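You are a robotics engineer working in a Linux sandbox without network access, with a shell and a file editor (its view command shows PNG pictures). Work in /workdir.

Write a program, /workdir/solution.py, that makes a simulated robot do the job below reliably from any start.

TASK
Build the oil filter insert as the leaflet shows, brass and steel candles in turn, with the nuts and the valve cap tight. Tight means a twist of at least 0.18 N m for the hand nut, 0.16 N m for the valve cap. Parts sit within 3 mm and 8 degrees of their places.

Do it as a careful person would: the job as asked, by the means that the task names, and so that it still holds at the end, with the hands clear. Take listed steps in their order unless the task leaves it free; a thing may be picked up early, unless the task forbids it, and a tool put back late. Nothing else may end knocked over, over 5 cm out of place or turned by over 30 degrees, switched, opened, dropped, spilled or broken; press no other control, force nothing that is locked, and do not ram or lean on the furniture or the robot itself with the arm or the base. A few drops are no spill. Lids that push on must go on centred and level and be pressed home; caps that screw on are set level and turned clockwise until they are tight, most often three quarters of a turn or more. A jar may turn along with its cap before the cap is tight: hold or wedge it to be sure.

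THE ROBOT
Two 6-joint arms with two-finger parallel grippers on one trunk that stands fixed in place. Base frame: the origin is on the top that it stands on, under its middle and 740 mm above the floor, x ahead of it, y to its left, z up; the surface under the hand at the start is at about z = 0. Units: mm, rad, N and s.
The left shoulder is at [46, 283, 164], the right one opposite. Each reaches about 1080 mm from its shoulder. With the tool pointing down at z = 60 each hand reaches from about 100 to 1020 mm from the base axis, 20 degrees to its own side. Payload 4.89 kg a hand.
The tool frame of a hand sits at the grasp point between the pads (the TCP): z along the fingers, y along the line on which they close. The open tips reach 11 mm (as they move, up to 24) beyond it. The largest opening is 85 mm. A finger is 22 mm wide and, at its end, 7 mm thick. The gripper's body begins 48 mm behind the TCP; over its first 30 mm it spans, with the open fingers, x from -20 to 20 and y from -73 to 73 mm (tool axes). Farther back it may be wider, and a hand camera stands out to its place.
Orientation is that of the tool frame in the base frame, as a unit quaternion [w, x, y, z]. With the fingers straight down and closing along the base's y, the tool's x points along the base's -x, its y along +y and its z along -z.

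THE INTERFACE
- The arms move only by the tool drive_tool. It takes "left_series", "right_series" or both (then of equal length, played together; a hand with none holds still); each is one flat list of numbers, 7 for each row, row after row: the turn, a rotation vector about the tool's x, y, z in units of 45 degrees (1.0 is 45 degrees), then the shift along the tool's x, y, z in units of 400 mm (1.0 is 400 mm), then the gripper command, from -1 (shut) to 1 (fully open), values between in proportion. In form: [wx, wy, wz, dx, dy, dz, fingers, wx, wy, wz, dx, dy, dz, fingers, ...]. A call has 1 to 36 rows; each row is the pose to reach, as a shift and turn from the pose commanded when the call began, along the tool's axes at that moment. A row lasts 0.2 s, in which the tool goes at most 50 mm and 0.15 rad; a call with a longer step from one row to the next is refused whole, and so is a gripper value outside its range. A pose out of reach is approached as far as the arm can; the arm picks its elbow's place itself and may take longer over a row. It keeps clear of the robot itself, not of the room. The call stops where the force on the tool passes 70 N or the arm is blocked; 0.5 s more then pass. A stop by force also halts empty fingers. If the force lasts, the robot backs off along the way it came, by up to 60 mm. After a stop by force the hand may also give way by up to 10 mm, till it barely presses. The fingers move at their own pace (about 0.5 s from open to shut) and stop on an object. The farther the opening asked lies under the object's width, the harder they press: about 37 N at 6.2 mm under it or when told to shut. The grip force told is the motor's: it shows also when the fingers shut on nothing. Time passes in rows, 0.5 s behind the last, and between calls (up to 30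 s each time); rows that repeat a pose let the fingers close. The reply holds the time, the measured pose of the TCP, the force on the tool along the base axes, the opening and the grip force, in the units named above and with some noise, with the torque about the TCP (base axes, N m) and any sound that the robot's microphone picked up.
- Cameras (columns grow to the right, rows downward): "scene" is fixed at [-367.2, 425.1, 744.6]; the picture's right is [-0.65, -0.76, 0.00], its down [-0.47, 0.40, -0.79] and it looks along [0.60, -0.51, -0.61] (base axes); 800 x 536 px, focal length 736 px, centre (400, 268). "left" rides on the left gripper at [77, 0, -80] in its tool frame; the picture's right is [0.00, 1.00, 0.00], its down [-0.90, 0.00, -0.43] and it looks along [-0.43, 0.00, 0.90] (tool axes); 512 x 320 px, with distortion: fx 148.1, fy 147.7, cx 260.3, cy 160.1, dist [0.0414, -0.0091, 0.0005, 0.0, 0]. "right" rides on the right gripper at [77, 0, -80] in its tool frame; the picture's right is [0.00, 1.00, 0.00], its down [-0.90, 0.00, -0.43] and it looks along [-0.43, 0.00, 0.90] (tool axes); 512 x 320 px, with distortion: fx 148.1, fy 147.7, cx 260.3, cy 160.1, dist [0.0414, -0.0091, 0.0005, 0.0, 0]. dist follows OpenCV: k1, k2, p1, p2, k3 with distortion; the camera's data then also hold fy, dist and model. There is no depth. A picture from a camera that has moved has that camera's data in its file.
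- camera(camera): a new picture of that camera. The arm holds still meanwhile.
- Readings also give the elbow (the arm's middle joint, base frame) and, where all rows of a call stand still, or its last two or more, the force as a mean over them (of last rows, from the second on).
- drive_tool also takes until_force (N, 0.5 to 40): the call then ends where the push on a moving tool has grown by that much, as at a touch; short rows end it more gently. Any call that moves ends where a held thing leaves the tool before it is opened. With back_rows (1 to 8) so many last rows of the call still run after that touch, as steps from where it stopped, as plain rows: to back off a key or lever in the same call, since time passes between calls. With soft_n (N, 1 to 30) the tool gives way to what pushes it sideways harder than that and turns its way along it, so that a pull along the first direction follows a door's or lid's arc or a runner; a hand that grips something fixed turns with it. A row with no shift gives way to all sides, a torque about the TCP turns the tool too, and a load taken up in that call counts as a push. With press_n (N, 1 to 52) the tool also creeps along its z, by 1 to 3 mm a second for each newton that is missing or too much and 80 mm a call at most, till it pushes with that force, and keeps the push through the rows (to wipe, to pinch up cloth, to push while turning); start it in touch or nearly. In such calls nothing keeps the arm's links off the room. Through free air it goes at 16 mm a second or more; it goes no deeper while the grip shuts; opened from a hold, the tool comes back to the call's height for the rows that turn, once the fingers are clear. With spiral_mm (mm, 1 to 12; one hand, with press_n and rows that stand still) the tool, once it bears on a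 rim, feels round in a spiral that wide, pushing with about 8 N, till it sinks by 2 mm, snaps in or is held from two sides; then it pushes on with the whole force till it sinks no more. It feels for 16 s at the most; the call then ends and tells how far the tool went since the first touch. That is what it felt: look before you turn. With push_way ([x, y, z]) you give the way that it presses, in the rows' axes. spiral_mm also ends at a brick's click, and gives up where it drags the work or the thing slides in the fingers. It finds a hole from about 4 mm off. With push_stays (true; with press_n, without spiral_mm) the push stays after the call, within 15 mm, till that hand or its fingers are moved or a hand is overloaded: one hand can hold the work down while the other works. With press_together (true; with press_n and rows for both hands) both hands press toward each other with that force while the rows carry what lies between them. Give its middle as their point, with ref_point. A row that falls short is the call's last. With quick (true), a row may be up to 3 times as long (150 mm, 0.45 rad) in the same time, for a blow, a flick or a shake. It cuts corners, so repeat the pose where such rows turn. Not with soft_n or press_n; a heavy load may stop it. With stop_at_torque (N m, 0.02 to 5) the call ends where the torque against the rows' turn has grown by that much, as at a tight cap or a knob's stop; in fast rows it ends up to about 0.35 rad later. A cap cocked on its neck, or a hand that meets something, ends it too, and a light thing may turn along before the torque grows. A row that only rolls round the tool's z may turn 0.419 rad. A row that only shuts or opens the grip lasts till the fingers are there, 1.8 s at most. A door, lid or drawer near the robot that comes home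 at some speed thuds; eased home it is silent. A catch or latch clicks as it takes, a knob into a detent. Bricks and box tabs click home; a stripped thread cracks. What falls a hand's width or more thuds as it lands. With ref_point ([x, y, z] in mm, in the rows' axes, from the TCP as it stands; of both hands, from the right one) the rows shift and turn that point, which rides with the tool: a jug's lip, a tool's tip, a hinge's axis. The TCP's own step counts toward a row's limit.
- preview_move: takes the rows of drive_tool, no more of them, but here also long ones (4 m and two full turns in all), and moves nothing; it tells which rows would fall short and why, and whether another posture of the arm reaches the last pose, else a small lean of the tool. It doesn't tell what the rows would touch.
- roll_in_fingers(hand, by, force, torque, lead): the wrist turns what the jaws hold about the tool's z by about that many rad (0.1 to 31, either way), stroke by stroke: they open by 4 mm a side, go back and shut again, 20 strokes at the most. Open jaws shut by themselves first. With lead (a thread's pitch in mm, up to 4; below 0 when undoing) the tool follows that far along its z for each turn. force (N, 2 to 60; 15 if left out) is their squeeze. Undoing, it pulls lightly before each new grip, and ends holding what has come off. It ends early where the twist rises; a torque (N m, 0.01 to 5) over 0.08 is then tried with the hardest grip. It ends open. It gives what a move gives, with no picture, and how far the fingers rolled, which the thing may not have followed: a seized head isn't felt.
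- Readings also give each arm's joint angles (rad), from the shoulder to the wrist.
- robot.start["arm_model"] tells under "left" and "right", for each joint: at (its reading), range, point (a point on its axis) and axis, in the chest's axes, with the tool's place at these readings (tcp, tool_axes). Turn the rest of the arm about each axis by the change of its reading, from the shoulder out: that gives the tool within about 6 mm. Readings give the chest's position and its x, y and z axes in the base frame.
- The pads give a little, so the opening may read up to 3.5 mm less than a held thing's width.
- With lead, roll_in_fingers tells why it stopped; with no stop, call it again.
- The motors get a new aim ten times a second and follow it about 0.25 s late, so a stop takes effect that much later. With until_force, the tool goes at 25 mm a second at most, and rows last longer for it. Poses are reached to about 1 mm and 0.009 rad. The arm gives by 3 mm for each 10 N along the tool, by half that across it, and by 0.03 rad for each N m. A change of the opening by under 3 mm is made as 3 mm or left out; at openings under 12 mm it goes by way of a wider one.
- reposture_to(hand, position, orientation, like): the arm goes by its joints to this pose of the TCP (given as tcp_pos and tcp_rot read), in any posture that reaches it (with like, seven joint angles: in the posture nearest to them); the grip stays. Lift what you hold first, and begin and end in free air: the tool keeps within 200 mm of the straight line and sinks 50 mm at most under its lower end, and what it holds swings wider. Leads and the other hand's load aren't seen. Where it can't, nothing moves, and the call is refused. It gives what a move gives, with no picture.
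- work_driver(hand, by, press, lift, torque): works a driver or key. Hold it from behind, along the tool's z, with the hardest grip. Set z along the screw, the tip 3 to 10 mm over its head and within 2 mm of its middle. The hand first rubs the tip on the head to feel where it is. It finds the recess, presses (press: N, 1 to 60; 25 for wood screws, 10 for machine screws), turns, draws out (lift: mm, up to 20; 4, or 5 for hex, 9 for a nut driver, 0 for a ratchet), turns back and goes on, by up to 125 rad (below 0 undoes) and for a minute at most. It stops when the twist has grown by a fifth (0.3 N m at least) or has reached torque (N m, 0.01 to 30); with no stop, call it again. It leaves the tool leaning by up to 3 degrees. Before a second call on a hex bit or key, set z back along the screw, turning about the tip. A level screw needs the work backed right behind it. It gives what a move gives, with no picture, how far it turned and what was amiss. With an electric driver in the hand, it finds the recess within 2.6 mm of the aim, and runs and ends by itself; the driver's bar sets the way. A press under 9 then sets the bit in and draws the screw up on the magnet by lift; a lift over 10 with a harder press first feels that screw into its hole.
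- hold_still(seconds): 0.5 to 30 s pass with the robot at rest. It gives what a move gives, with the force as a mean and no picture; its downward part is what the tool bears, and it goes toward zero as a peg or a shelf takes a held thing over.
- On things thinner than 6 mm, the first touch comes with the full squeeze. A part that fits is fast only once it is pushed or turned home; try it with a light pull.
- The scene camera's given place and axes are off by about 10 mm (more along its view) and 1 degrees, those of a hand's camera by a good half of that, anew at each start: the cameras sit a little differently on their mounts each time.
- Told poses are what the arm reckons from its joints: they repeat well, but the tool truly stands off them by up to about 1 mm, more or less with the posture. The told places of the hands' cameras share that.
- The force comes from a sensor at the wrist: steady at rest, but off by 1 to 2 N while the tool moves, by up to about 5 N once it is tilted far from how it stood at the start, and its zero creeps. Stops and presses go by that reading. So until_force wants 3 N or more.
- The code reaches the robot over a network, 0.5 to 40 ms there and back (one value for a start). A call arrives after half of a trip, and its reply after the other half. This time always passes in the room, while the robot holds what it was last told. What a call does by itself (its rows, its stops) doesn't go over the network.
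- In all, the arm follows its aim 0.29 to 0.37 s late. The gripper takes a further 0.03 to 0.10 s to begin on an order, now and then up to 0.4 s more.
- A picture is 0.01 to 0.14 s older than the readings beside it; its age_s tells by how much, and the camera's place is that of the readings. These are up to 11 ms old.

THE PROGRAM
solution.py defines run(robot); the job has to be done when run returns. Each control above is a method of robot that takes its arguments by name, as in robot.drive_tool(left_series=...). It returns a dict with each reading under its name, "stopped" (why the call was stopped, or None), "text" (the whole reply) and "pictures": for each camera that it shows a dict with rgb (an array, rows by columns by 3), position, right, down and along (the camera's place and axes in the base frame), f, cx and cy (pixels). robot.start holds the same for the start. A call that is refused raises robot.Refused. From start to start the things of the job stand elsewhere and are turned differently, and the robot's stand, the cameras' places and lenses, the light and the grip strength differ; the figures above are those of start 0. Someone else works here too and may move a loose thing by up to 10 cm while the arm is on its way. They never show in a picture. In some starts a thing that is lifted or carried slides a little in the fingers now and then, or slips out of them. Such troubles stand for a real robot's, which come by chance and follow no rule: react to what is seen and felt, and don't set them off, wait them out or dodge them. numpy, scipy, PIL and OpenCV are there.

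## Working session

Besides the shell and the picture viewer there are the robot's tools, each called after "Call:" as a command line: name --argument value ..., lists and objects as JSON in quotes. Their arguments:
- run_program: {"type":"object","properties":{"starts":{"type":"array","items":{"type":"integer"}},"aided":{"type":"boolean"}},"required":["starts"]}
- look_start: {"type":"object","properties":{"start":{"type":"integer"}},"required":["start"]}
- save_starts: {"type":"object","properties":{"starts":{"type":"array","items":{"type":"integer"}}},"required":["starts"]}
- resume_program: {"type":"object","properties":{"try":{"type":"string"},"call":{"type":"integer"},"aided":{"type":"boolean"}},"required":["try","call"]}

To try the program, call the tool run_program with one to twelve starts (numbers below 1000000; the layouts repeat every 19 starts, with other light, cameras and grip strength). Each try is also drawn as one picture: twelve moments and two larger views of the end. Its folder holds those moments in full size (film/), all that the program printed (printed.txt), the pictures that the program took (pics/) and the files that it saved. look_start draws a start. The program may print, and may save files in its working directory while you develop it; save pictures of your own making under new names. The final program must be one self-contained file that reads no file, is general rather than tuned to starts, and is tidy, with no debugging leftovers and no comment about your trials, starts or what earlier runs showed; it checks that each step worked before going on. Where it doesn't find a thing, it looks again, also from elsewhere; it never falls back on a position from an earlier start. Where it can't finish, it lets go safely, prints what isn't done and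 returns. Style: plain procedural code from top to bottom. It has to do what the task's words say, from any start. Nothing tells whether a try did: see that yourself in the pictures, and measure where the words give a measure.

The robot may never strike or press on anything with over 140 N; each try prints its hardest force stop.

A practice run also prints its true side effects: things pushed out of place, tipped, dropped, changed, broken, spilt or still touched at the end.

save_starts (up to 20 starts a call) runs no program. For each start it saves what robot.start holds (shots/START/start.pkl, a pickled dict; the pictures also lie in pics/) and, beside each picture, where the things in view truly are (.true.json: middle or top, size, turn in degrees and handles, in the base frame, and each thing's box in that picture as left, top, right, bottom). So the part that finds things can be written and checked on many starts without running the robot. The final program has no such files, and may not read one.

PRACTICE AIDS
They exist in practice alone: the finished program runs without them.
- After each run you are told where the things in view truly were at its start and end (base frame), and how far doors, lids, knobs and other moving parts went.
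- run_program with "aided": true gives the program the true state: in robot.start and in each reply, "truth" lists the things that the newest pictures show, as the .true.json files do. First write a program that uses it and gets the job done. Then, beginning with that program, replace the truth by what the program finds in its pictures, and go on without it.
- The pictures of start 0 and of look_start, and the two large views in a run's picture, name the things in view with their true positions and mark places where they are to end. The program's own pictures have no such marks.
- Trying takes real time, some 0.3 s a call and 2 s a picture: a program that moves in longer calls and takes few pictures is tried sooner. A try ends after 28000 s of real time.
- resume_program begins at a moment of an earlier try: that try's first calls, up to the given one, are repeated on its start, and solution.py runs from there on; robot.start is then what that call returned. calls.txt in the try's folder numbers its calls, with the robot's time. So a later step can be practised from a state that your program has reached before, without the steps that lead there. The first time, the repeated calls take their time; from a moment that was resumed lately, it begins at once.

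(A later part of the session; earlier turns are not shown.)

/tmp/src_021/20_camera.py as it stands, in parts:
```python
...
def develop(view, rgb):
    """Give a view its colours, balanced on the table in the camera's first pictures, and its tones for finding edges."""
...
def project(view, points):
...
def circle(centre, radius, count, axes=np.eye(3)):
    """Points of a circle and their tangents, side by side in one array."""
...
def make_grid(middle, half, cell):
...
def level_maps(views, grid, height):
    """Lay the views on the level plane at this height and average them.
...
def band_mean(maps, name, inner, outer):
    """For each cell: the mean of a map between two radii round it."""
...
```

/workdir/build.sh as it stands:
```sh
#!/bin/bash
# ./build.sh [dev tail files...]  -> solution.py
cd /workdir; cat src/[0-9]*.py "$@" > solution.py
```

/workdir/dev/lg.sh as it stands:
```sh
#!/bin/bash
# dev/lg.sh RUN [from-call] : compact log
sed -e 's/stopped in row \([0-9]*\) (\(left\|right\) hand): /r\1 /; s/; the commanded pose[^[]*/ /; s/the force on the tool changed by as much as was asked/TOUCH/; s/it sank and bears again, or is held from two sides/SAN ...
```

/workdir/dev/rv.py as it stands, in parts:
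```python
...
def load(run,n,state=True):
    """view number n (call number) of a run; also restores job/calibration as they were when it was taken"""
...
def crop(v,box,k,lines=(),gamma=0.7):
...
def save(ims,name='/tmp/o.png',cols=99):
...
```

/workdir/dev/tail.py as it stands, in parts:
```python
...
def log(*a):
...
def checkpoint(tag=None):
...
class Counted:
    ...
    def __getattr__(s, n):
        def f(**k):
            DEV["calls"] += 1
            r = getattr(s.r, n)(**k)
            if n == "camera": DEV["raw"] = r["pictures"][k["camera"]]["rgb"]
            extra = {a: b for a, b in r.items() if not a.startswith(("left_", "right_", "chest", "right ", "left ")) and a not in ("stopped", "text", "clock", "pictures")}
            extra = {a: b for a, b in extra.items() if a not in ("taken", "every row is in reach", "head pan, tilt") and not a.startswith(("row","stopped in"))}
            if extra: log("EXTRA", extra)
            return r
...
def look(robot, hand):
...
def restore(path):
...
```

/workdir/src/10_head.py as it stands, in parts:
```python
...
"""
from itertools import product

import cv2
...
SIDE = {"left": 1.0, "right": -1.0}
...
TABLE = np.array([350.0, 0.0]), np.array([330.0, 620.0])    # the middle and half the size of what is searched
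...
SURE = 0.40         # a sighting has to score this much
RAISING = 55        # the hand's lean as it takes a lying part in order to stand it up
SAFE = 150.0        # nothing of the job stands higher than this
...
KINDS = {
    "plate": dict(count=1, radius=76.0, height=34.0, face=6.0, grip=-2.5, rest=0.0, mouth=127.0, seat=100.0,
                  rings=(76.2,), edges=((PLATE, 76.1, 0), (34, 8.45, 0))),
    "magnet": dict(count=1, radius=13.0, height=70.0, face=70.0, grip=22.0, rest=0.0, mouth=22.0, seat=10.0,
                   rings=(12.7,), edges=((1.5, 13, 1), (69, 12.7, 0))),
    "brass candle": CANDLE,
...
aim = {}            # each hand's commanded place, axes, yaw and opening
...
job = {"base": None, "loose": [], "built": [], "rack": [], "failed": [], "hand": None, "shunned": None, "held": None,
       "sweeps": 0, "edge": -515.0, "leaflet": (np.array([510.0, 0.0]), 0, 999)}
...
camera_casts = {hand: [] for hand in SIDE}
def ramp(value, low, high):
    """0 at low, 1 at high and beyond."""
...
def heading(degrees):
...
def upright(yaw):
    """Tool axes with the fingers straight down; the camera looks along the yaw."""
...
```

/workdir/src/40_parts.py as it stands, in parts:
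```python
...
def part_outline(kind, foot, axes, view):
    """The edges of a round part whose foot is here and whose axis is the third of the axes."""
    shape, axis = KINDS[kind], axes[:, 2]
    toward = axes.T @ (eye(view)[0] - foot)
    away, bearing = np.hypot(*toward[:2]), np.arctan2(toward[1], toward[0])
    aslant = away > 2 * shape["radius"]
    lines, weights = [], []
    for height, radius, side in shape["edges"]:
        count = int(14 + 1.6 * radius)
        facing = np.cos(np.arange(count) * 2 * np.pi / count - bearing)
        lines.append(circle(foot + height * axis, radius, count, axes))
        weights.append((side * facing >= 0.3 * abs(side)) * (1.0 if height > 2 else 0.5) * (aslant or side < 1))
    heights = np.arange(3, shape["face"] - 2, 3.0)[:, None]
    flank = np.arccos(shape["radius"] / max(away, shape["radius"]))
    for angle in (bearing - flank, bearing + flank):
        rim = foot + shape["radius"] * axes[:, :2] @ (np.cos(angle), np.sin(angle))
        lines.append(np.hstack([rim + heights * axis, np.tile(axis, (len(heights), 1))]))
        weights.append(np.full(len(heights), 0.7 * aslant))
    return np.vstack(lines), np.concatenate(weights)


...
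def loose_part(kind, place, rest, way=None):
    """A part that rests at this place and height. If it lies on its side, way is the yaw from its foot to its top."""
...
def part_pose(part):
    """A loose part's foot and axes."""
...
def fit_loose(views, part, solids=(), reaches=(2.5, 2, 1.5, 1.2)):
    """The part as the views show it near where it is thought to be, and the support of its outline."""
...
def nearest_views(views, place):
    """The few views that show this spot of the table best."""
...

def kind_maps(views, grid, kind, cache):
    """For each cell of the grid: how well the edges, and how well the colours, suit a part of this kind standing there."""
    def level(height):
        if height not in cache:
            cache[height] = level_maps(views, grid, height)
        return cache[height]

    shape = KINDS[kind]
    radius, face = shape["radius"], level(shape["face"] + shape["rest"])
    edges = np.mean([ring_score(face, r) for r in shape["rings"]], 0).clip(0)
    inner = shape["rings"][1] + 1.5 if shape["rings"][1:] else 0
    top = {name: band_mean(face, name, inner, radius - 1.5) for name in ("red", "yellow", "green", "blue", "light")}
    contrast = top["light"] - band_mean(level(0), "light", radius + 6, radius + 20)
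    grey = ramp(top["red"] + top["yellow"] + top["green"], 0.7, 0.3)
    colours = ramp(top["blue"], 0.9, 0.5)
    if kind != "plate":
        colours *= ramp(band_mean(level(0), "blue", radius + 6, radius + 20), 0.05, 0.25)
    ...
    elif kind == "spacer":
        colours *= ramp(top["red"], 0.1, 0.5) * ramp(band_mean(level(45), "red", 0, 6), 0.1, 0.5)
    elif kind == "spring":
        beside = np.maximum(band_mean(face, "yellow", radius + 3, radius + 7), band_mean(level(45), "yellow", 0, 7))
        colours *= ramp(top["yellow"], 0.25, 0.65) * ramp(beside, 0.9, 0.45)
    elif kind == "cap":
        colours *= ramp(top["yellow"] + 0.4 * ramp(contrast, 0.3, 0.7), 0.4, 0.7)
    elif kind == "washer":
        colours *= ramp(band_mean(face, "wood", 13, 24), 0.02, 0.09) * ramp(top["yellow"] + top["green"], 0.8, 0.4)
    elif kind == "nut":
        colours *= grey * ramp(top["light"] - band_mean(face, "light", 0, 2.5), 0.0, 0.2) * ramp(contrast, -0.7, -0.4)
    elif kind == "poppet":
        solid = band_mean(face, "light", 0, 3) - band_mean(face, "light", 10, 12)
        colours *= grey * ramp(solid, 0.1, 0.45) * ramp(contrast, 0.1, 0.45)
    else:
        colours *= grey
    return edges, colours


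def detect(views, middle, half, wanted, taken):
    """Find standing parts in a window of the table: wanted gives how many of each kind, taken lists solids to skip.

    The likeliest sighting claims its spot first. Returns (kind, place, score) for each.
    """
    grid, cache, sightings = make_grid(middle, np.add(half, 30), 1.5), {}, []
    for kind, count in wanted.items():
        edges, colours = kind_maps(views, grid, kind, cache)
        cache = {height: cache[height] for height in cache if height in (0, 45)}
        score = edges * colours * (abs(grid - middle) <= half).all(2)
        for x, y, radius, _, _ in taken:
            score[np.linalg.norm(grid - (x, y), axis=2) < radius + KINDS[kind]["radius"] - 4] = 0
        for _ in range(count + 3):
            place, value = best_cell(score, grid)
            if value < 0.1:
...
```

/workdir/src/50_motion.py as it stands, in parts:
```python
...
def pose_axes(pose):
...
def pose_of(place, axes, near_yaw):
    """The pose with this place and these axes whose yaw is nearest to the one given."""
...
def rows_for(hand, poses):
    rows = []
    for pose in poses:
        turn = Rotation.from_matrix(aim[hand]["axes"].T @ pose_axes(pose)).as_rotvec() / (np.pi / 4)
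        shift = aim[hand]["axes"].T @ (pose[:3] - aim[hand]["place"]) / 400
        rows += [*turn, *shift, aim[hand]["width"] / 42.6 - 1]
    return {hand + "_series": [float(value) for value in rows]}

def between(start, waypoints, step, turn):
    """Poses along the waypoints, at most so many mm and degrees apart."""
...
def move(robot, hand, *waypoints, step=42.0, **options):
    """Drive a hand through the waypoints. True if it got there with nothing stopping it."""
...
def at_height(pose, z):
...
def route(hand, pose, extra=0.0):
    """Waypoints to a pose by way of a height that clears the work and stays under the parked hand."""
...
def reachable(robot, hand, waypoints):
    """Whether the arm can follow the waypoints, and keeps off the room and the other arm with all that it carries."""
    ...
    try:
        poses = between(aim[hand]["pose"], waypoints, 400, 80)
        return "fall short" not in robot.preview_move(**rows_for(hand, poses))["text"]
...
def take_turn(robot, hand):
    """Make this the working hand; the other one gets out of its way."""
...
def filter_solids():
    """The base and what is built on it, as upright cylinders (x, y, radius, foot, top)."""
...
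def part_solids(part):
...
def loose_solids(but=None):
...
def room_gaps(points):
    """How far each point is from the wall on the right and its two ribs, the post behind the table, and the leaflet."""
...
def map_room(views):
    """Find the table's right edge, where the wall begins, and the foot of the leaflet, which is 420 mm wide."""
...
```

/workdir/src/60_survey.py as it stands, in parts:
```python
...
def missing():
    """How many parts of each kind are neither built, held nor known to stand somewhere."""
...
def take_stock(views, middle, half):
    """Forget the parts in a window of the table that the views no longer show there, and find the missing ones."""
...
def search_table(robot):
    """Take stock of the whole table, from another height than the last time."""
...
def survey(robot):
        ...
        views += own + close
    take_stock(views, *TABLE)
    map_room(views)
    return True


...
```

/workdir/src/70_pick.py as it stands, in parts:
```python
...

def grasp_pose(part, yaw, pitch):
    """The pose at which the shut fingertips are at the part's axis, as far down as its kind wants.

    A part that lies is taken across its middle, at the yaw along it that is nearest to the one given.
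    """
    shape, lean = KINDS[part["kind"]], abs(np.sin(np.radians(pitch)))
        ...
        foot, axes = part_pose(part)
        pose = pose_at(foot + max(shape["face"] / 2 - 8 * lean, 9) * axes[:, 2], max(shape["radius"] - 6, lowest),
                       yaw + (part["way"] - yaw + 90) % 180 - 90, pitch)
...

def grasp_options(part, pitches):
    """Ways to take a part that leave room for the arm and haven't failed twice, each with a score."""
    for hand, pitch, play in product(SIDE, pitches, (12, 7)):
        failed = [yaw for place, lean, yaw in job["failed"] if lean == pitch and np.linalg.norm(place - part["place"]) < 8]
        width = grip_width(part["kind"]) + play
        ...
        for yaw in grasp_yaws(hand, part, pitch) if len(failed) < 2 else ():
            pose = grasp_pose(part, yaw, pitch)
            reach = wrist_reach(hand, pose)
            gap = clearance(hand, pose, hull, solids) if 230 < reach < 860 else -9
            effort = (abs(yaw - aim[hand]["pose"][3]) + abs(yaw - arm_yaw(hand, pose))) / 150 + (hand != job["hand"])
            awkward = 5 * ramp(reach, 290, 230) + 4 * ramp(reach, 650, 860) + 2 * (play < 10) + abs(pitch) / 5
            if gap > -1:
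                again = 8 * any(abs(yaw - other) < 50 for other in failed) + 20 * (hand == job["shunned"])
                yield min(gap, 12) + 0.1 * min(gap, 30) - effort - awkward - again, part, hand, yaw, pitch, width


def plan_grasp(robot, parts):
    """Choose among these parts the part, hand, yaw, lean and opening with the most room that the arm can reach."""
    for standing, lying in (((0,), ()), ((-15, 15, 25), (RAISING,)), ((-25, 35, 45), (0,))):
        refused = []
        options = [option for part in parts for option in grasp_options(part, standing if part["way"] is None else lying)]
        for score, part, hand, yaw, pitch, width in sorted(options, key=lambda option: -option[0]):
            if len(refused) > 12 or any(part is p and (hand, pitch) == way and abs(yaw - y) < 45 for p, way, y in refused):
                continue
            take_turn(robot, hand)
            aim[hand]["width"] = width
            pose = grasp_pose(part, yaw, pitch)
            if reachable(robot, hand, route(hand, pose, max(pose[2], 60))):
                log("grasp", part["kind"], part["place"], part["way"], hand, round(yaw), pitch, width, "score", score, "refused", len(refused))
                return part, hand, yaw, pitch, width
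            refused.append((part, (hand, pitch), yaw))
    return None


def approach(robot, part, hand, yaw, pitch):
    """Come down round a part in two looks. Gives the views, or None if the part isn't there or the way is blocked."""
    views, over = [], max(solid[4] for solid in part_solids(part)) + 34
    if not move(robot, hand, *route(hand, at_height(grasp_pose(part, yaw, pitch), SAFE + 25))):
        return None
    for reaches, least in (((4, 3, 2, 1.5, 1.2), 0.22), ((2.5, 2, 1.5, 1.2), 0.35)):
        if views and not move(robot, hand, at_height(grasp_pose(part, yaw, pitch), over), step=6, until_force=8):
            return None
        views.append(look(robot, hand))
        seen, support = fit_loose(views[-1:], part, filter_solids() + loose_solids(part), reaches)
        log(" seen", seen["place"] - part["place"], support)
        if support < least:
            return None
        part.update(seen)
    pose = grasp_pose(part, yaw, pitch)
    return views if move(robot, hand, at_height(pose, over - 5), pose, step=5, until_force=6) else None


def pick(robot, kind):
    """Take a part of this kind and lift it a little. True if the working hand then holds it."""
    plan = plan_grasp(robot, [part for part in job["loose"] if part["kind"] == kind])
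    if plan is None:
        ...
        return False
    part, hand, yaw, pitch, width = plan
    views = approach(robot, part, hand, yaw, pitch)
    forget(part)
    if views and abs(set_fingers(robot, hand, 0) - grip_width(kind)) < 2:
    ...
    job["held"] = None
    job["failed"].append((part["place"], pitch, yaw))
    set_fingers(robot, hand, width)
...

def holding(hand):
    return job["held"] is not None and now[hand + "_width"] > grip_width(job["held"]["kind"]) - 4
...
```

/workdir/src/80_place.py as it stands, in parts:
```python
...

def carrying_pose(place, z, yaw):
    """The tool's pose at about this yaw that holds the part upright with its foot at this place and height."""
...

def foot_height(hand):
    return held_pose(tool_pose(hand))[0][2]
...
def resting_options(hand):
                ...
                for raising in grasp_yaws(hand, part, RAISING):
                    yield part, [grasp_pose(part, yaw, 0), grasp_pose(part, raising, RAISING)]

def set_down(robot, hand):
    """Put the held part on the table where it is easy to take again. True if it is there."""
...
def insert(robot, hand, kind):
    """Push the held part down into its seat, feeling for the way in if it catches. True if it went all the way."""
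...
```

```bash
cd /workdir && python3 - <<'E'
p='/workdir/dev/tail.py'; s=open(p).read()
s=s.replace('''            if n == "camera":''','''            if n == "preview_move" and "fall short" in r["text"]: log("  preview:", r["text"][:230].replace("\\n", " "))
            if n == "camera":''')
open(p,'w').write(s)
E
./build.sh dev/tail.py; ls runs/023_start26/v* | sed 's/.*v0//; s/.pkl//' | tr '\n' ' '; cat > /tmp/a.py <<'E'
import sys; sys.path.insert(0,'/workdir/dev')
from rv import *
d='/workdir/runs/023_start26'
c,n,a,m,j,cal=pickle.load(open(d+'/cpend.pkl','rb'))
ns=[k for k in sorted(int(os.path.basename(p)[1:5]) for p in glob.glob(d+'/v*.pkl')) if k>223]
vs=[load('023_start26',k) for k in ns]
for h in S.SIDE: S.camera_casts[h][:]=m[1][h]
for v in vs: S.develop(v,v['raw'].astype(np.float32))
ims=[]
for p in ((432,320),(377,-199),(263,296),(198,12),(460,400),(400,80)):
    near=S.nearest_views(vs,np.array(p))[:2]
    for v in near:
        c=S.project(v,np.r_[p,10][None])[0].astype(int).clip((48,40),(464,280))
        ims.append(crop(v,(c[0]-48,c[1]-40,c[0]+48,c[1]+40),3))
save(ims,cols=4)
E
python3 /tmp/a.py
```

```text
082 084 099 101 116 118 132 134 143 145 155 157 171 173 188 190 198 201 204 207 210 212 226 229 232 235 239 242 245 248 252 255 258 261 265 268 271 274 279 282 285 288 291 294 297 300 303 306 309 312 315 318 321 324 327 330 333 336 339 342 345 349 352 355 358 361 364 367 
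```

View /tmp/o.png

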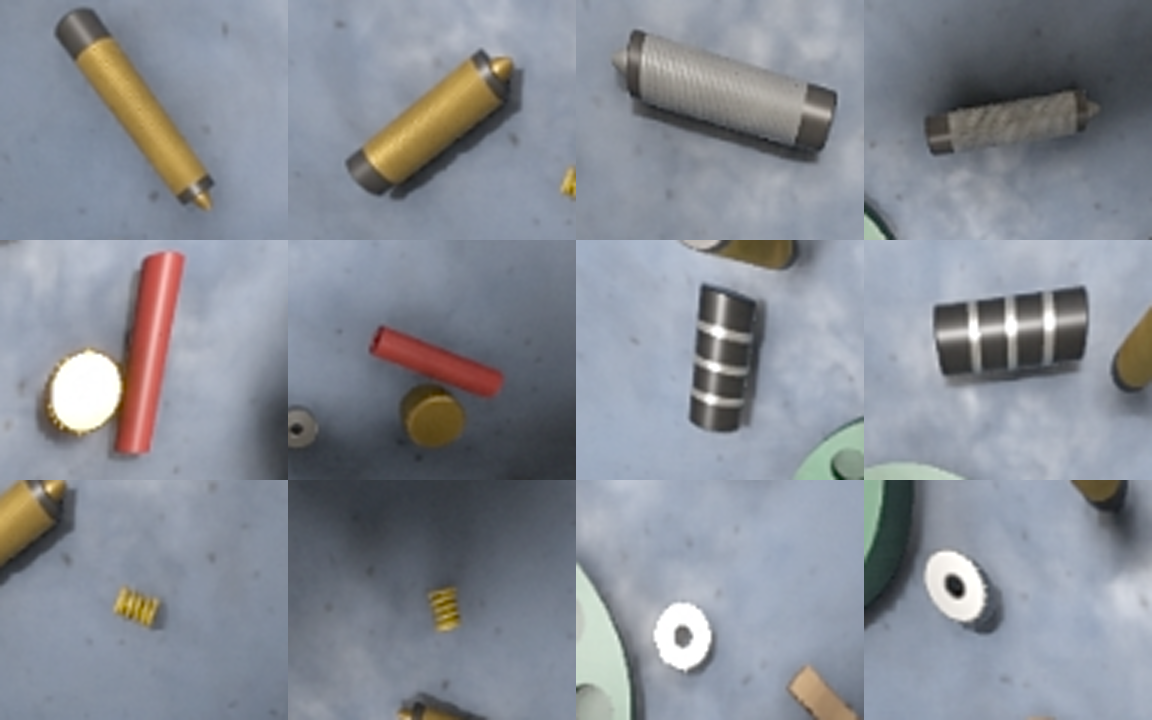

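```bash
cd /workdir && python3 - <<'E'
p='src/40_parts.py'; s=open(p).read()
s=s.replace('''        count = int(14 + 1.6 * radius)
        facing = np.cos(np.arange(count) * 2 * np.pi / count - bearing)
        lines.append(circle(foot + height * axis, radius, count, axes))
        weights.append((side * facing >= 0.3 * abs(side)) * (1.0 if height > 2 else 0.5) * (aslant or side < 1))
''','''        count = int(14 + 1.6 * radius)
        facing = np.cos(np.arange(count) * 2 * np.pi / count - bearing)
        lines.append(circle(foot + height * axis, radius, count, axes))
        if toward[2] > height + 0.3 * away:
            weights.append((side * facing >= 0.3 * abs(side)) * (1.0 if height > 2 else 0.5) * (aslant or side < 1))
        else:
            weights.append((facing >= 0.3) * float(radius > shape["radius"] - 1))
''')
a=s.index('def kind_maps(')
s=s[:a]+'''def standing_maps(level, kind, rest):
    """For each cell: how well the edges, and how well the colours, suit a part of this kind standing there.

    level gives the top-down maps for a height.
    """
'''+s[s.index('    shape = KINDS[kind]\n    radius, face ='):s.index('def detect(')].replace('level(shape["face"] + shape["rest"])','level(shape["face"] + rest)').replace('''        colours *= ramp(band_mean(face, "wood", 13, 24), 0.02, 0.09) * ramp(top["yellow"] + top["green"], 0.8, 0.4)
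''','''        colours *= ramp(band_mean(face, "wood", 13, 24), 0.02, 0.09) * ramp(top["yellow"] + top["green"], 0.8, 0.4) if rest else grey
''')+'''def lying_maps(level, kind):
    """For each cell: how well the edges and the colours suit a part of this kind lying there, and along which yaw."""
    shape, maps = KINDS[kind], level(KINDS[kind]["radius"])
    spots = make_grid((0, 0), 51, maps["cell"])
    edges, ways = np.zeros((2, *maps["seen"].shape))
    for way in range(0, 180, 5):
        along, aside = abs(spots @ heading(way)) - shape["face"] / 2, abs(spots @ heading(way + 90)) - 1.05 * shape["radius"]
        flanks, ends = np.exp(-0.5 * (aside / 1.3) ** 2) * (along < 0), np.exp(-0.5 * (along / 2) ** 2) * (aside < 0)
        pattern = (0.4 * ends / ends.sum() - 0.7 * flanks / flanks.sum()).astype(np.float32)
        score = cv2.filter2D(np.dstack([maps["cos"], maps["sin"]]) @ heading(2 * way), -1, pattern, borderType=cv2.BORDER_CONSTANT)
        edges, ways = np.maximum(edges, score), np.where(score > edges, way, ways)
    body = {name: band_mean(maps, name, 0, shape["radius"] - 2) for name in ("red", "yellow", "green", "blue", "wood")}
    own = {"brass candle": body["yellow"], "spring": body["yellow"], "cap": body["yellow"], "spacer": body["red"]}
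    colours = ramp(own[kind], 0.2, 0.5) if kind in own else ramp(body["red"] + body["yellow"] + body["green"] + body["wood"], 0.7, 0.3)
    return edges, colours * ramp(body["blue"], 0.9, 0.5) * ramp(band_mean(level(0), "blue", 20, 50), 0.1, 0.4), ways


def sight(views, grid, allowed, wanted, taken):
    """The likeliest spots for each wanted kind, standing or fallen, as parts with a score."""
    level = lru_cache(5)(lambda height: level_maps(views, grid, height))
    for kind, count in wanted.items():
        shape = KINDS[kind]
        options = [(rest, *standing_maps(level, kind, rest), None) for rest in {shape["rest"], 0.0}]
        if kind not in ("plate", "washer"):
            options.append((0.0, *lying_maps(level, kind)))
        for rest, edges, colours, ways in options:
            score = edges * colours * allowed
            for x, y, radius, _, _ in taken:
                score[np.linalg.norm(grid - (x, y), axis=2) < radius + shape["radius"] - 4] = 0
            for _ in range(count + 2):
                cell = np.unravel_index(np.argmax(score), score.shape)
                if score[cell] < 0.1:
                    break
                for way in [None] if ways is None else [ways[cell], ways[cell] + 180]:
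                    part, support = fit_loose(nearest_views(views, grid[cell]), loose_part(kind, grid[cell], rest, way), taken,
                                              (2, 1.5, 1.2) if way is None else (4, 3, 2, 1.5, 1.2))
                    yield part, np.sqrt(score[cell] * colours[cell] * support)
                score[np.linalg.norm(grid - grid[cell], axis=2) < 20] = 0


def overlap(part, other):
    return any(np.hypot(a[0] - b[0], a[1] - b[1]) < a[2] + b[2] - 5 for a in part_solids(part) for b in part_solids(other))


def detect(views, middle, half, wanted, taken):
    """Find parts in a window of the table: wanted gives how many of each kind, taken lists solids to skip.

    The likeliest sighting claims its spot first.
    """
    grid, found = make_grid(middle, np.add(half, 45), 1.5), []
    sightings = sight(views, grid, (abs(grid - middle) <= half).all(2), wanted, taken)
    for part, score in sorted(sightings, key=lambda sighting: (sighting[0]["kind"] != "plate", -sighting[1])):
        enough = sum(other["kind"] == part["kind"] for other in found) >= wanted[part["kind"]]
        if score > SURE and not enough and not any(overlap(part, other) for other in found):
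            log("   found", part["kind"], part["place"], part["rest"], part["way"], score)
            found.append(part)
    return found
'''
open(p,'w').write(s)
p='src/10_head.py'; s=open(p).read()
s=s.replace('from itertools import product\n','from functools import lru_cache\nfrom itertools import product\n',1)
open(p,'w').write(s)
E
./build.sh dev/tail.py; cat > dev/t_lie.py <<'E'
import sys,time; sys.path.insert(0,'/workdir/dev')
from rv import *
S.log=lambda *a:None
d='/workdir/runs/023_start26'
c,n,a,m,j,cal=pickle.load(open(d+'/cpend.pkl','rb'))
ns=[k for k in sorted(int(os.path.basename(p)[1:5]) for p in glob.glob(d+'/v*.pkl')) if k>223]
vs=[load('023_start26',k) for k in ns]
for h in S.SIDE: S.camera_casts[h][:]=m[1][h]
for v in vs: S.develop(v,v['raw'].astype(np.float32))
S.job.update(j)
print(S.missing())
def show(views,middle,half):
    t=time.time()
    grid=S.make_grid(middle,np.add(half,45),1.5)
    sg=sorted(S.sight(views,grid,(abs(grid-middle)<=half).all(2),S.missing(),S.filter_solids()[:1]+S.loose_solids()),key=lambda s:-s[1])
    print(middle,'%.0fs'%(time.time()-t),'; '.join('%s %d,%d r%d w%s %.2f'%(p['kind'][:5],*p['place'],p['rest'],p['way'] and round(p['way']),s) for p,s in sg if s>0.3))
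for k,p in enumerate(((440,300),(380,-180),(260,240),(180,-20),(400,200),(460,400),(320,400),(400,80))):
    show(vs[4*k:4*k+4],np.array(p),135)
show(vs[32:],*S.TABLE)
E
python3 dev/t_lie.py
```

```text
{'magnet': 1, 'brass candle': 1, 'steel candle': 1, 'spacer': 1, 'washer': 1, 'nut': 1, 'spring': 1}
[440 300] 3s brass 434,315 r0 w122 0.65; sprin 462,393 r0 w64 0.60; sprin 463,395 r0 w247 0.60; brass 436,312 r0 w302 0.59; brass 427,327 r0 w302 0.45; brass 427,326 r0 w122 0.41; sprin 462,395 r0 wNone 0.39; nut 456,286 r0 w305 0.39; brass 441,305 r0 w122 0.36; sprin 447,296 r0 w319 0.35; sprin 448,297 r0 w126 0.33; nut 456,286 r0 w124 0.32
[ 380 -180] 3s steel 378,-194 r0 w258 0.62; steel 379,-190 r0 w78 0.54; magne 374,-198 r0 w78 0.44; nut 368,-225 r0 w257 0.43; magne 374,-197 r0 w258 0.43; steel 376,-202 r0 w77 0.42; sprin 492,-104 r0 w1 0.41; nut 369,-225 r0 w76 0.39; steel 375,-206 r0 w257 0.38; magne 378,-183 r0 w78 0.35; magne 378,-183 r0 w258 0.35; sprin 476,-86 r0 w92 0.32; sprin 476,-85 r0 w273 0.32; sprin 493,-103 r0 w170 0.31
[260 240] 3s space 262,294 r0 w89 0.72; space 262,296 r0 w269 0.68; space 262,292 r0 w89 0.45; space 262,289 r0 w269 0.38; space 263,320 r0 w88 0.37; space 263,317 r0 w268 0.36
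[180 -20] 3s nut 192,38 r0 w104 0.67; nut 199,3 r0 w105 0.64; nut 203,-13 r0 w102 0.63; magne 197,11 r0 w282 0.62; magne 197,12 r0 w102 0.62; nut 192,37 r0 w283 0.61; nut 203,-13 r0 w282 0.60; nut 199,5 r0 w293 0.50; magne 194,25 r0 w102 0.49; magne 194,26 r0 w282 0.49; sprin 202,80 r0 w271 0.41; magne 204,-19 r0 w102 0.39; magne 204,-18 r0 w282 0.39; sprin 203,78 r0 w88 0.38; steel 203,22 r0 w88 0.31
[400 200] 4s space 262,295 r0 w88 0.68; brass 434,315 r0 w122 0.67; space 262,296 r0 w268 0.67; brass 436,312 r0 w302 0.58; brass 426,328 r0 w302 0.44; nut 457,285 r0 w122 0.44; nut 456,285 r0 w305 0.43; brass 427,326 r0 w122 0.42; space 337,160 r0 w40 0.38; brass 441,304 r0 w123 0.35; washe 478,71 r14 wNone 0.35; sprin 443,295 r0 w121 0.34; sprin 415,341 r0 w124 0.34; washe 455,82 r0 wNone 0.33; brass 447,295 r0 w303 0.31; magne 280,290 r0 w66 0.31; sprin 442,296 r0 w301 0.31; nut 394,62 r0 w144 0.30
[460 400] 3s sprin 463,395 r0 w248 0.68; sprin 463,394 r0 w67 0.68; brass 437,317 r0 w117 0.51; brass 439,314 r0 w297 0.46; washe 416,353 r0 wNone 0.40; sprin 461,392 r0 wNone 0.37; sprin 444,295 r0 w301 0.37; brass 434,326 r0 w301 0.36; nut 456,286 r0 w305 0.36; brass 432,329 r0 w121 0.35; sprin 444,294 r0 w120 0.34; sprin 415,339 r0 w127 0.33; sprin 446,292 r0 wNone 0.32; nut 458,287 r0 w128 0.31; sprin 416,339 r0 w306 0.31
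[320 400] 4s space 263,297 r0 w269 0.71; brass 434,315 r0 w122 0.70; space 263,295 r0 w89 0.68; brass 436,312 r0 w302 0.64; space 263,297 r0 w269 0.47; space 263,301 r0 w89 0.39; nut 275,326 r0 w207 0.37; nut 274,322 r0 w35 0.37; space 263,303 r0 w269 0.37; sprin 447,293 r0 wNone 0.37; sprin 447,296 r0 w310 0.36; brass 428,329 r0 w307 0.35; magne 288,291 r0 w67 0.35; brass 432,324 r0 w128 0.34; washe 417,353 r0 wNone 0.31; magne 289,291 r0 w246 0.31; sprin 416,339 r0 w302 0.31; nut 288,287 r0 w262 0.31; nut 285,288 r0 w78 0.31; sprin 447,294 r0 w133 0.30
[400  80] 3s nut 394,57 r0 wNone 0.83; washe 478,44 r14 wNone 0.58; space 535,177 r0 w203 0.37; washe 481,44 r0 wNone 0.33; space 527,173 r0 w22 0.33; nut 394,58 r0 w250 0.32; steel 486,41 r0 w269 0.32; washe 397,59 r0 wNone 0.32; nut 392,55 r0 w57 0.31
[350.   0.] 18s nut 394,57 r0 wNone 0.88; space 262,295 r0 w89 0.71; space 262,296 r0 w269 0.70; sprin 462,395 r0 w248 0.68; brass 434,316 r0 w122 0.65; sprin 461,392 r0 w73 0.64; washe 478,45 r14 wNone 0.62; steel 378,-193 r0 w258 0.60; nut 203,-13 r0 w282 0.60; brass 436,313 r0 w302 0.60; nut 203,-13 r0 w101 0.56; magne 197,12 r0 w102 0.55; magne 197,12 r0 w282 0.54; steel 379,-190 r0 w78 0.53; brass 427,328 r0 w302 0.47; brass 427,327 r0 w122 0.46; space 262,297 r0 w269 0.45; steel 375,-208 r0 w77 0.44; space 262,292 r0 w269 0.42; steel 375,-206 r0 w257 0.41; magne 484,605 r0 w180 0.37; sprin 461,394 r0 wNone 0.37; magne 484,605 r0 w0 0.37; magne 533,609 r0 wNone 0.37; space 262,280 r0 w89 0.37; brass 441,305 r0 w122 0.36; magne 378,-198 r0 w251 0.35; nut 395,60 r0 w249 0.35; magne 378,-198 r0 w71 0.35; nut 393,54 r0 w73 0.34; washe 392,61 r0 wNone 0.34; nut 532,606 r0 w245 0.34; sprin 416,338 r0 w120 0.33; space 263,322 r0 w89 0.32; sprin 493,-104 r0 w-4 0.32; steel 472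,42 r0 w269 0.30; sprin 415,339 r0 w299 0.30; sprin 495,-104 r0 w180 0.30; washe 454,82 r0 wNone 0.30
```

```bash
cd /workdir && python3 - <<'E'
p='src/40_parts.py'; s=open(p).read()
s=s.replace('''            for x, y, radius, _, _ in taken:
                score[np.linalg.norm(grid - (x, y), axis=2) < radius + shape["radius"] - 4] = 0
''','''            for x, y, radius, _, _ in taken + job["rack"] * (rest == 0):
                score[np.hypot(grid[..., 0] - x, grid[..., 1] - y) < radius + shape["radius"] - 4] = 0
''')
s=s.replace('''                    yield part, np.sqrt(score[cell] * colours[cell] * support)
''','''                    doubt = 0.8 if way is not None and shape["face"] < 30 else 1.0
                    yield part, doubt * np.sqrt(score[cell] * colours[cell] * support)
''')
s=s.replace('''    sightings = sight(views, grid, (abs(grid - middle) <= half).all(2), wanted, taken)
''','''    free = room_gaps(np.insert(grid.reshape(-1, 2), 2, 0, axis=1)).reshape(grid.shape[:2]) > 5
    allowed = (abs(grid - middle) <= half).all(2) & free & (abs(grid[..., 1] - job["edge"] - 610) < 580)
    sightings = sight(views, grid, allowed, wanted, taken)
''')
open(p,'w').write(s)

p='src/60_survey.py'; s=open(p).read()
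s=s.replace('''    take_stock(views, *TABLE)
    map_room(views)
''','''    map_room(views)
    take_stock(views, *TABLE)
''')
open(p,'w').write(s)

p='src/70_pick.py'; s=open(p).read()
s=s.replace('''def grasp_pose(part, yaw, pitch):
    """The pose at which the shut fingertips are at the part's axis, as far down as its kind wants.

    A part that lies is taken across its middle, at the yaw along it that is nearest to the one given.
''','''def grasp_pose(part, yaw, pitch, along=0):
    """The pose at which the shut fingertips are at the part's axis, as far down as its kind wants.

    A part that lies is taken across, so far along from its middle, at the yaw nearest to the one given.
''')
s=s.replace('max(shape["face"] / 2 - 8 * lean, 9) * axes','max(shape["face"] / 2 + along - 8 * lean, 9) * axes')
a=s.index('def grasp_options('); b=s.index('def holding(')
t=s[a:b]
t=t.replace('''    for hand, pitch, play in product(SIDE, pitches, (12, 7)):
''','''    long = part["way"] is not None and KINDS[part["kind"]]["face"] > 50
    for hand, pitch, along, play in product(SIDE, pitches, (0, 16, -16, 30, -30) if long else (0,), (12, 7)):
''')
t=t.replace('''            pose = grasp_pose(part, yaw, pitch)
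            reach =''','''            pose = grasp_pose(part, yaw, pitch, along)
            reach =''')
t=t.replace('2 * (play < 10) + abs(pitch) / 5','2 * (play < 10) + abs(pitch) / 5 + abs(along) / 8')
t=t.replace('again, part, hand, yaw, pitch, width','again, part, hand, width, (yaw, pitch, along)')
a2=t.index('def plan_grasp('); b2=t.index('def pick(')
t=t[:a2]+'''def plan_grasp(robot, parts):
    """Choose among these parts the part, hand, opening and grasp with the most room that the arm can reach."""
    for standing, lying in (((0,), ()), ((-15, 15, 25), (RAISING,)), ((-25, 35, 45), (0,))):
        refused = []
        options = [option for part in parts for option in grasp_options(part, standing if part["way"] is None else lying)]
        for score, part, hand, width, grasp in sorted(options, key=lambda option: -option[0]):
            choice = (id(part), hand, grasp[1])
            if len(refused) > 12 or any(choice == other and abs(grasp[0] - yaw) < 45 for other, yaw in refused):
                continue
            take_turn(robot, hand)
            aim[hand]["width"] = width
            pose = grasp_pose(part, *grasp)
            if reachable(robot, hand, route(hand, pose, max(pose[2], 60))):
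                log("grasp", part["kind"], part["place"], part["way"], hand, np.array(grasp), width, "score", score, "refused", len(refused))
                return part, hand, width, grasp
            refused.append((choice, grasp[0]))
    return None


def approach(robot, part, hand, grasp):
    """Come down round a part in two looks. Gives the views, or None if the part isn't there or the way is blocked."""
    views, over = [], max(solid[4] for solid in part_solids(part)) + 34
    if not move(robot, hand, *route(hand, at_height(grasp_pose(part, *grasp), SAFE + 25))):
        return None
    for reaches, least in (((4, 3, 2, 1.5, 1.2), 0.22), ((2.5, 2, 1.5, 1.2), 0.35)):
        if views and not move(robot, hand, at_height(grasp_pose(part, *grasp), over), step=6, until_force=8):
            return None
        views.append(look(robot, hand))
        seen, support = fit_loose(views[-1:], part, filter_solids() + loose_solids(part), reaches)
        log(" seen", seen["place"] - part["place"], seen["way"], support)
        if support < least:
            return None
        part.update(seen)
    pose = grasp_pose(part, *grasp)
    move(robot, hand, at_height(pose, over - 5), pose, step=5, until_force=6)
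    return views if aim[hand]["pose"][2] < pose[2] + 2 else None


'''+t[b2:]
t=t.replace('''    part, hand, yaw, pitch, width = plan
    views = approach(robot, part, hand, yaw, pitch)
''','''    part, hand, width, grasp = plan
    views = approach(robot, part, hand, grasp)
''').replace('job["failed"].append((part["place"], pitch, yaw))','job["failed"].append((part["place"], grasp))')
t=t.replace('''failed = [yaw for place, lean, yaw in job["failed"] if lean == pitch and''','''failed = [grasp[0] for place, grasp in job["failed"] if grasp[1] == pitch and''')
s=s[:a]+t+s[b:]
open(p,'w').write(s)

p='src/80_place.py'; s=open(p).read()
a=s.index('def carrying_pose('); b=s.index('def foot_height(')
s=s[:a]+'''def carrying_pose(place, z, yaw, way=None):
    """The tool's pose at about this yaw that rests the held part at this place and height: upright, or lying along a way."""
    held = job["held"]
    foot, own = part_pose(loose_part(held["kind"], place, z, way))
    axes = Rotation.align_vectors([own[:, 2]], [upright(yaw) @ held["axes"][:, 2]])[0].as_matrix() @ upright(yaw)
    return pose_of(foot - axes @ held["foot"], axes, yaw)


'''+s[b:]
s=s.replace('yield part, [grasp_pose(part, yaw, 0), grasp_pose(part, raising, RAISING)]','yield part, [carrying_pose(spot, 0, yaw, part["way"]), grasp_pose(part, raising, RAISING)]')
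open(p,'w').write(s)
E
cat > dev/x.py <<'E'
def run(robot):
    robot = Counted(robot); restore("/workdir/runs/023_start26/cpend.pkl")
    job["failed"] = []; job["rack"] = []
    search_table(robot)
    checkpoint("found")
    for kind in ("magnet", "brass candle", "steel candle", "spring", "spacer"):
        for k in range(4):
            lying = [p for p in job["loose"] if p["kind"] == kind and p["way"] is not None]
            if not lying: break
            others = [p for p in job["loose"] if p["kind"] == kind and p["way"] is None]
            for p in others: p["kind"] = "brass candle" if kind != "brass candle" else "steel candle"
            ok = pick(robot, kind)
            for p in others: p["kind"] = kind
            if ok: set_down(robot, job["hand"])
        checkpoint(kind[:3])
    search_table(robot)
    checkpoint("end")
E
./build.sh dev/tail.py dev/x.py; python3 -c "import solution"
```

```text
(no output)
```

Call:
resume_program --try "023_start26" --call 367

```text
start 26: the program ran to its end; ended at 1003 s after 286 calls; force stops 0; side effects: none; picture: runs/024_start26/film.png
truly, at the start (base frame, mm): filter base middle [333.0, -28.0, 63.0], turned -95.0 degrees; magnet core middle [210.0, -47.0, 35.0], turned 121.0 degrees; brass filter candle middle [200.0, 76.0, 50.0], turned -69.0 degrees; steel filter candle middle [190.0, -104.0, 50.0], turned -84.0 degrees; brass filter candle middle [272.0, 84.0, 50.0], turned -71.0 degrees; steel filter candle middle [271.0, -141.0, 50.0], turned -59.0 degrees; brass filter candle middle [354.0, 126.0, 50.0], turned -94.0 degrees; steel filter candle middle [432.0, -154.0, 50.0], turned -105.0 degrees; spacer tube middle [509.0, 167.0, 39.0], turned -60.0 degrees;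 thick washer middle [478.0, 44.0, 16.0], turned -91.0 degrees; spacer tube middle [420.0, 164.0, 39.0], turned -75.0 degrees; thick washer middle [478.0, -10.0, 16.0], turned -91.0 degrees; spacer tube middle [344.0, 166.0, 39.0], turned -74.0 degrees; thick washer middle [477.0, -65.0, 16.0], turned -91.0 degrees; filter top plate middle [207.0, -296.0, 17.0], turned -75.0 degrees; valve poppet middle [326.0, 391.0, 8.0], turned -108.0 degrees
truly, at the end (base frame, mm): filter base middle [333.0, -28.0, 63.0], turned -95.0 degrees; magnet core middle [440.0, 199.0, 35.0], turned -53.0 degrees; brass filter candle middle [200.0, 76.0, 50.0], turned -69.0 degrees; steel filter candle middle [190.0, -104.0, 50.0], turned -84.0 degrees; brass filter candle middle [440.0, 300.0, 50.0], turned 43.0 degrees; steel filter candle middle [271.0, -141.0, 50.0], turned -59.0 degrees; brass filter candle middle [353.0, 127.0, 50.0], turned -92.0 degrees; steel filter candle middle [241.0, 160.0, 50.0], turned 138.0 degrees; spacer tube middle [509.0, 167.0, 39.0], turned -60.0 degrees; thick washer middle [478.0, 45.0, 16.0], turned -93.0 degrees; spacer tube middle [381.0, -180.0, 39.0], turned -27.0 degrees; thick washer middle [478.0, -11.0, 16.0], turned -91.0 degrees; spacer tube middle [344.0, 166.0, 39.0], turned -74.0 degrees; thick washer middle [477.0, -65.0, 16.0], turned -91.0 degrees; filter top plate middle [207.0, -296.0, 17.0], turned -75.0 degrees; valve poppet middle [326.0, 395.0, 8.0], turned -132.0 degrees
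```

```bash
cd /workdir && W=210 dev/lg.sh 024_start26 | head -70
```

```text
[410] found nut [394.4 57.81] 0.00 None 0.89
[410] found spacer [262.64 295.34] 0.00 88.61 0.69
[410] found brass candle [434.63 316.11] 0.00 122.27 0.67
[410] found washer [478.71 45.15] 14.00 None 0.59
[410] found steel candle [ 378.27 -193.62] 0.00 257.49 0.58
[410] found spring [462.51 395.55] 0.00 249.54 0.56
[410] found magnet [197.7 12.3] 0.00 282.11 0.53
[410] stock: missing {}
[410] == checkpoint cpfound.pkl clock 593.30 real 343
[411] grasp magnet [197.7 12.3] 282.11 left [102.11 0. -16. ] 38.00 score 7.66 refused 0
[413] seen [ 0.39 -3.48] 282.11 0.80
[415] seen [-0.16 3.06] 282.08 0.66
[417] shut 26.00 29.00 [-19.24 -0. 17.7 ]
[419] preview: left hand would fall short: row 4, 5 (row 4: joint 6 at its end (1 is at the shoulder); short by 13.0 mm and 1.728 rad; another posture of the arm reaches the last pose)
[424] stop left [424.64 184.93 27.7 -73.2 0.02 0. ] [424.6 184.6 30.9] r18 TOUCH [-0.2, 0.4, -1.2]
[424] set down {'kind': 'magnet', 'place': array([420., 200.]), 'rest': 0.0, 'way': np.float64(106.94575143003605)} [424.64 184.93 30.7 -73.2 0.02 0. ] [430.13 166.13 13.25] True
[428] preview: left hand would fall short: row 4, 5 (row 4: joint 6 at its end (1 is at the shoulder); short by 2.0 mm and 1.1 rad; another posture of the arm reaches the last pose)
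[429] grasp magnet [420. 200.] 106.95 left [-73.05 0. 30. ] 38.00 score 9.53 refused 0
[431] seen [2.16 1.15] 107.16 0.77
[433] seen [ 0.49 -0.87] 107.09 0.76
[435] shut 25.60 28.80 [-65.22 -0. 17.64]
[440] stop left [410.87 228.73 27.9 -72.74 0.23 -0. ] [411. 228.3 31.1] r18 TOUCH [-0.1, 0.1, -1.1]
[440] set down {'kind': 'magnet', 'place': array([420., 200.]), 'rest': 0.0, 'way': np.float64(106.94575143003605)} [410.87 228.73 30.9 -72.74 0.23 -0. ] [430.6 166.15 13.28] True
[444] grasp magnet [420. 200.] 106.95 left [106.95 55. -16. ] 38.00 score -2.26 refused 0
[447] seen [-0.76 -0.41] 106.74 0.93
[449] seen [ 0.47 -0.24] 106.52 0.71
[451] shut 25.60 29.00 [ 9. 0. 32.87]
[453] preview: left hand would fall short: row 5, 6 (row 5: joint 6 at its end (1 is at the shoulder); short by 1.0 mm and 0.855 rad; another posture of the arm reaches the last pose)
[456] stop left [431.51 207.75 29.09 -42.44 -35.04 -0.02] [431.7 207.1 32. ] r18 TOUCH [-1.2, -0.1, 0.5]
[456] set down {'kind': 'magnet', 'place': array([440., 200.]), 'rest': 0.0, 'way': None} [431.51 207.75 32.09 -42.44 -35.04 -0.02] [440.14 199.5 -0.14] True
[459] == checkpoint cpmag.pkl clock 692.50 real 411
[460] preview: left hand would fall short: row 5 (row 5: the arm would meet the robot's body; short by 4.0 mm and 0.0 rad; no clear posture reaches the last pose from here; it does with the tool turned by [0.08
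[461] grasp brass candle [434.63 316.11] 122.27 left [-57.73 0. 0. ] 34.00 score 14.48 refused 0
[463] seen [ 0.04 -0.43] 122.17 0.80
[465] seen [0.46 0.16] 122.10 0.91
[467] shut 21.60 29.30 [-44.51 -0. 17.79]
[470] preview: left hand would fall short: row 5 (row 5: the arm would meet the robot's body; short by 28.0 mm and 0.0 rad; no clear posture reaches the last pose from here; it does with the tool turned by [0.0
[474] stop left [440. 299.75 25.8 -88.02 0.01 -0. ] [440.4 299.9 28.6] r18 TOUCH [0.0, -0.5, 1.3]
[474] set down {'kind': 'brass candle', 'place': array([440., 300.]), 'rest': 0.0, 'way': np.float64(91.97121467546533)} [440. 299.75 28.8 -88.02 0.01 -0. ] [441.96 255.42 10.81] True
[478] preview: left hand would fall short: row 4, 5 (row 4: joint 6 at its end (1 is at the shoulder); short by 2.0 mm and 1.728 rad; another posture of the arm reaches the last pose)
[479] grasp brass candle [440. 300.] 91.97 left [-88.03 0. 0. ] 34.00 score 14.40 refused 0
[481] seen [5.82 0.3 ] 91.82 0.76
[483] seen [0.15 0.29] 91.87 0.84
[485] shut 21.60 28.90 [-45.07 0. 18.3 ]
[488] preview: left hand would fall short: row 4, 5 (row 4: joint 6 at its end (1 is at the shoulder); short by 3.0 mm and 1.728 rad; another posture of the arm reaches the last pose)
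[492] stop left [ 440.1 300.31 26.3 -117.95 -0. 0. ] [440.9 300. 29.4] r18 TOUCH [-0.2, -0.6, 0.9]
[492] set down {'kind': 'brass candle', 'place': array([440., 300.]), 'rest': 0.0, 'way': np.float64(61.97121467546533)} [ 440.1 300.31 29.3 -117.95 -0. 0. ] [419.9 260.14 11.05] True
[496] grasp brass candle [440. 300.] 61.97 left [61.97 55. 0. ] 34.00 score 1.18 refused 0
[499] seen [ 0.32 -0.52] 62.18 0.76
[501] seen [-0.25 -0.21] 62.22 0.75
[503] shut 21.60 29.00 [21.37 0. 55.27]
[507] stop left [427.89 292.58 54.53 31.97 -35.01 0.12] [428.6 293. 57.5] r18 TOUCH [-0.7, -1.2, 0.9]
[507] set down {'kind': 'brass candle', 'place': array([440., 300.]), 'rest': 0.0, 'way': None} [427.89 292.58 57.53 31.97 -35.01 0.12] [440.65 300.42 -0.04] True
[510] == checkpoint cpbra.pkl clock 771.40 real 472
[512] preview: right hand would fall short: row 4 (row 4: the arm would meet the robot's body; short by 25.0 mm and 0.0 rad; no clear posture reaches the last pose from here; it does with the tool turned by [0.
[514] preview: left hand would fall short: row 3 (row 3: joint 3 at its end (1 is at the shoulder); short by 6.0 mm and 0.017 rad; another posture of the arm reaches the last pose)
[515] grasp steel candle [ 378.27 -193.62] 257.49 left [-102.51 0. 0. ] 34.00 score 13.19 refused 0
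[517] seen [-0.26 -0.78] 257.34 0.81
[519] seen [ 0.54 -0.44] 257.35 0.82
[521] shut 21.60 28.70 [44.44 0. 17.63]
[526] stop left [219.68 179.94 25.6 31.3 0.04 -0. ] [220.4 179.7 28.3] r18 TOUCH [-0.6, 0.0, 1.0]
[526] set down {'kind': 'steel candle', 'place': array([220., 180.]), 'rest': 0.0, 'way': np.float64(31.14782615077693)} [219.68 179.94 28.6 31.3 0.04 -0. ] [182.41 156.59 10.76] True
[530] grasp steel candle [220. 180.] 31.15 left [31.15 55. 0. ] 34.00 score 1.15 refused 0
[532] seen [ 1.91 -3.1 ] 31.35 0.88
[534] seen [-0.07 -0.17] 31.49 0.73
[536] shut 21.60 28.40 [21.36 -0. 55.32]
[540] stop left [ 247.36 171.91 54.62 -120.43 -34.77 0.3 ] [247.8 171.8 57.2] r18 TOUCH [0.3, 1.2, 0.7]
[540] set down {'kind': 'steel candle', 'place': array([240., 160.]), 'rest': 0.0, 'way': None} [ 247.36 171.91 57.62 -120.43 -34.77 0.3 ] [240.61 159.73 -0.41] True
[543] == checkpoint cpste.pkl clock 839.10 real 524
[544] grasp spring [462.51 395.55] 249.54 left [-110.46 55. 0. ] 28.00 score -12.42 refused 0
```

```bash
cd /workdir && W=230 dev/lg.sh 024_start26 544 | grep -v " seen " | head -40; python3 - <<'E'
p='src/50_motion.py'; s=open(p).read()
s=s.replace('''    rows = []
    for pose in poses:
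        turn = Rotation.from_matrix(aim[hand]["axes"].T @ pose_axes(pose)).as_rotvec() / (np.pi / 4)
        shift = aim[hand]["axes"].T @ (pose[:3] - aim[hand]["place"]) / 400
        rows += [*turn, *shift, aim[hand]["width"] / 42.6 - 1]
''','''    rows, turn = [], np.zeros(3)
    for pose in poses:
        # Past half a turn, the rotation vector keeps growing instead of flipping over.
        short = Rotation.from_matrix(aim[hand]["axes"].T @ pose_axes(pose)).as_rotvec()
        turn = min(short, short * (1 - 2 * np.pi / max(np.linalg.norm(short), 1e-6)),
                   key=lambda option: np.linalg.norm(option - turn) + 99 * (not option.any()) * turn.any())
        shift = aim[hand]["axes"].T @ (pose[:3] - aim[hand]["place"]) / 400
        rows += [*turn / (np.pi / 4), *shift, aim[hand]["width"] / 42.6 - 1]
''').replace(' + 99 * (not option.any()) * turn.any())',')')
s=s.replace('poses = between(aim[hand]["pose"], waypoints, 400, 80)','poses = between(aim[hand]["pose"], waypoints, 150, 30)')
open(p,'w').write(s)
E
```

```text
[544] grasp spring [462.51 395.55] 249.54 left [-110.46 55. 0. ] 28.00 score -12.42 refused 0
[547] stop left [ 454.78 378.49 50. -115.89 55. 0. ] [455.3 377.9 70.1] r20 TOUCH [-0.3, -0.2, 0.0]
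[547] PICK FAILED False 27.60
[562] found spring [463.05 394.46] 0.00 68.36 0.50
[562] stock: missing {}
[563] grasp spring [463.05 394.46] 68.36 left [68.36 55. 0. ] 28.00 score 3.10 refused 0
[569] shut 16.00 28.30 [ 3.13 -0. 33.1 ]
[573] stop left [472.14 388.68 25.8 136.53 -35.35 -0.24] [472.4 389.3 29.1] r18 TOUCH [0.3, 0.8, 0.1]
[573] set down {'kind': 'spring', 'place': array([460., 400.]), 'rest': 0.0, 'way': None} [472.14 388.68 28.8 136.53 -35.35 -0.24] [460.24 400.62 0.3 ] True
[576] == checkpoint cpspr.pkl clock 892.90 real 567
[578] grasp spacer [262.64 295.34] 88.61 right [-91.39 0. -30. ] 30.00 score 6.04 refused 0
[584] shut 17.20 28.70 [-9.33 0. 18.39]
[587] preview: right hand would fall short: row 4 (row 4: the arm would meet the robot's body; short by 21.0 mm and 0.0 rad; no clear posture reaches the last pose from here; it does with the tool turned by [0.035, 0.14, 0.209] ra
[588] preview: right hand would fall short: row 4, 5 (row 4: joint 6 at its end (1 is at the shoulder); short by 51.0 mm and 1.85 rad; another posture of the arm reaches the last pose)
[592] stop right [ 391.67 -228.5 24.4 -106.17 0.08 -0. ] [ 392.1 -228.4 27.2] r18 TOUCH [0.1, -0.5, 2.1]
[592] set down {'kind': 'spacer', 'place': array([ 400., -200.]), 'rest': 0.0, 'way': np.float64(73.73233345724611)} [ 391.67 -228.5 27.4 -106.17 0.08 -0. ] [ 389.52 -237.32 8.79] True
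[596] grasp spacer [ 400. -200.] 73.73 right [73.73 55. 0. ] 30.00 score 0.63 refused 0
[603] shut 17.60 28.60 [16.43 0. 52.11]
[607] stop right [ 376.5 -195.92 49.15 77.45 -34.86 -0.04] [ 376.8 -195.9 52.6] r17 TOUCH [1.7, 0.3, 2.8]
[607] set down {'kind': 'spacer', 'place': array([ 380., -180.]), 'rest': 0.0, 'way': None} [ 376.5 -195.92 52.15 77.45 -34.86 -0.04] [ 380.33 -179.92 0.47] True
[610] == checkpoint cpspa.pkl clock 958.80 real 623
[653] stock: missing {}
[653] == checkpoint cpend.pkl clock 1003.00 real 661
```

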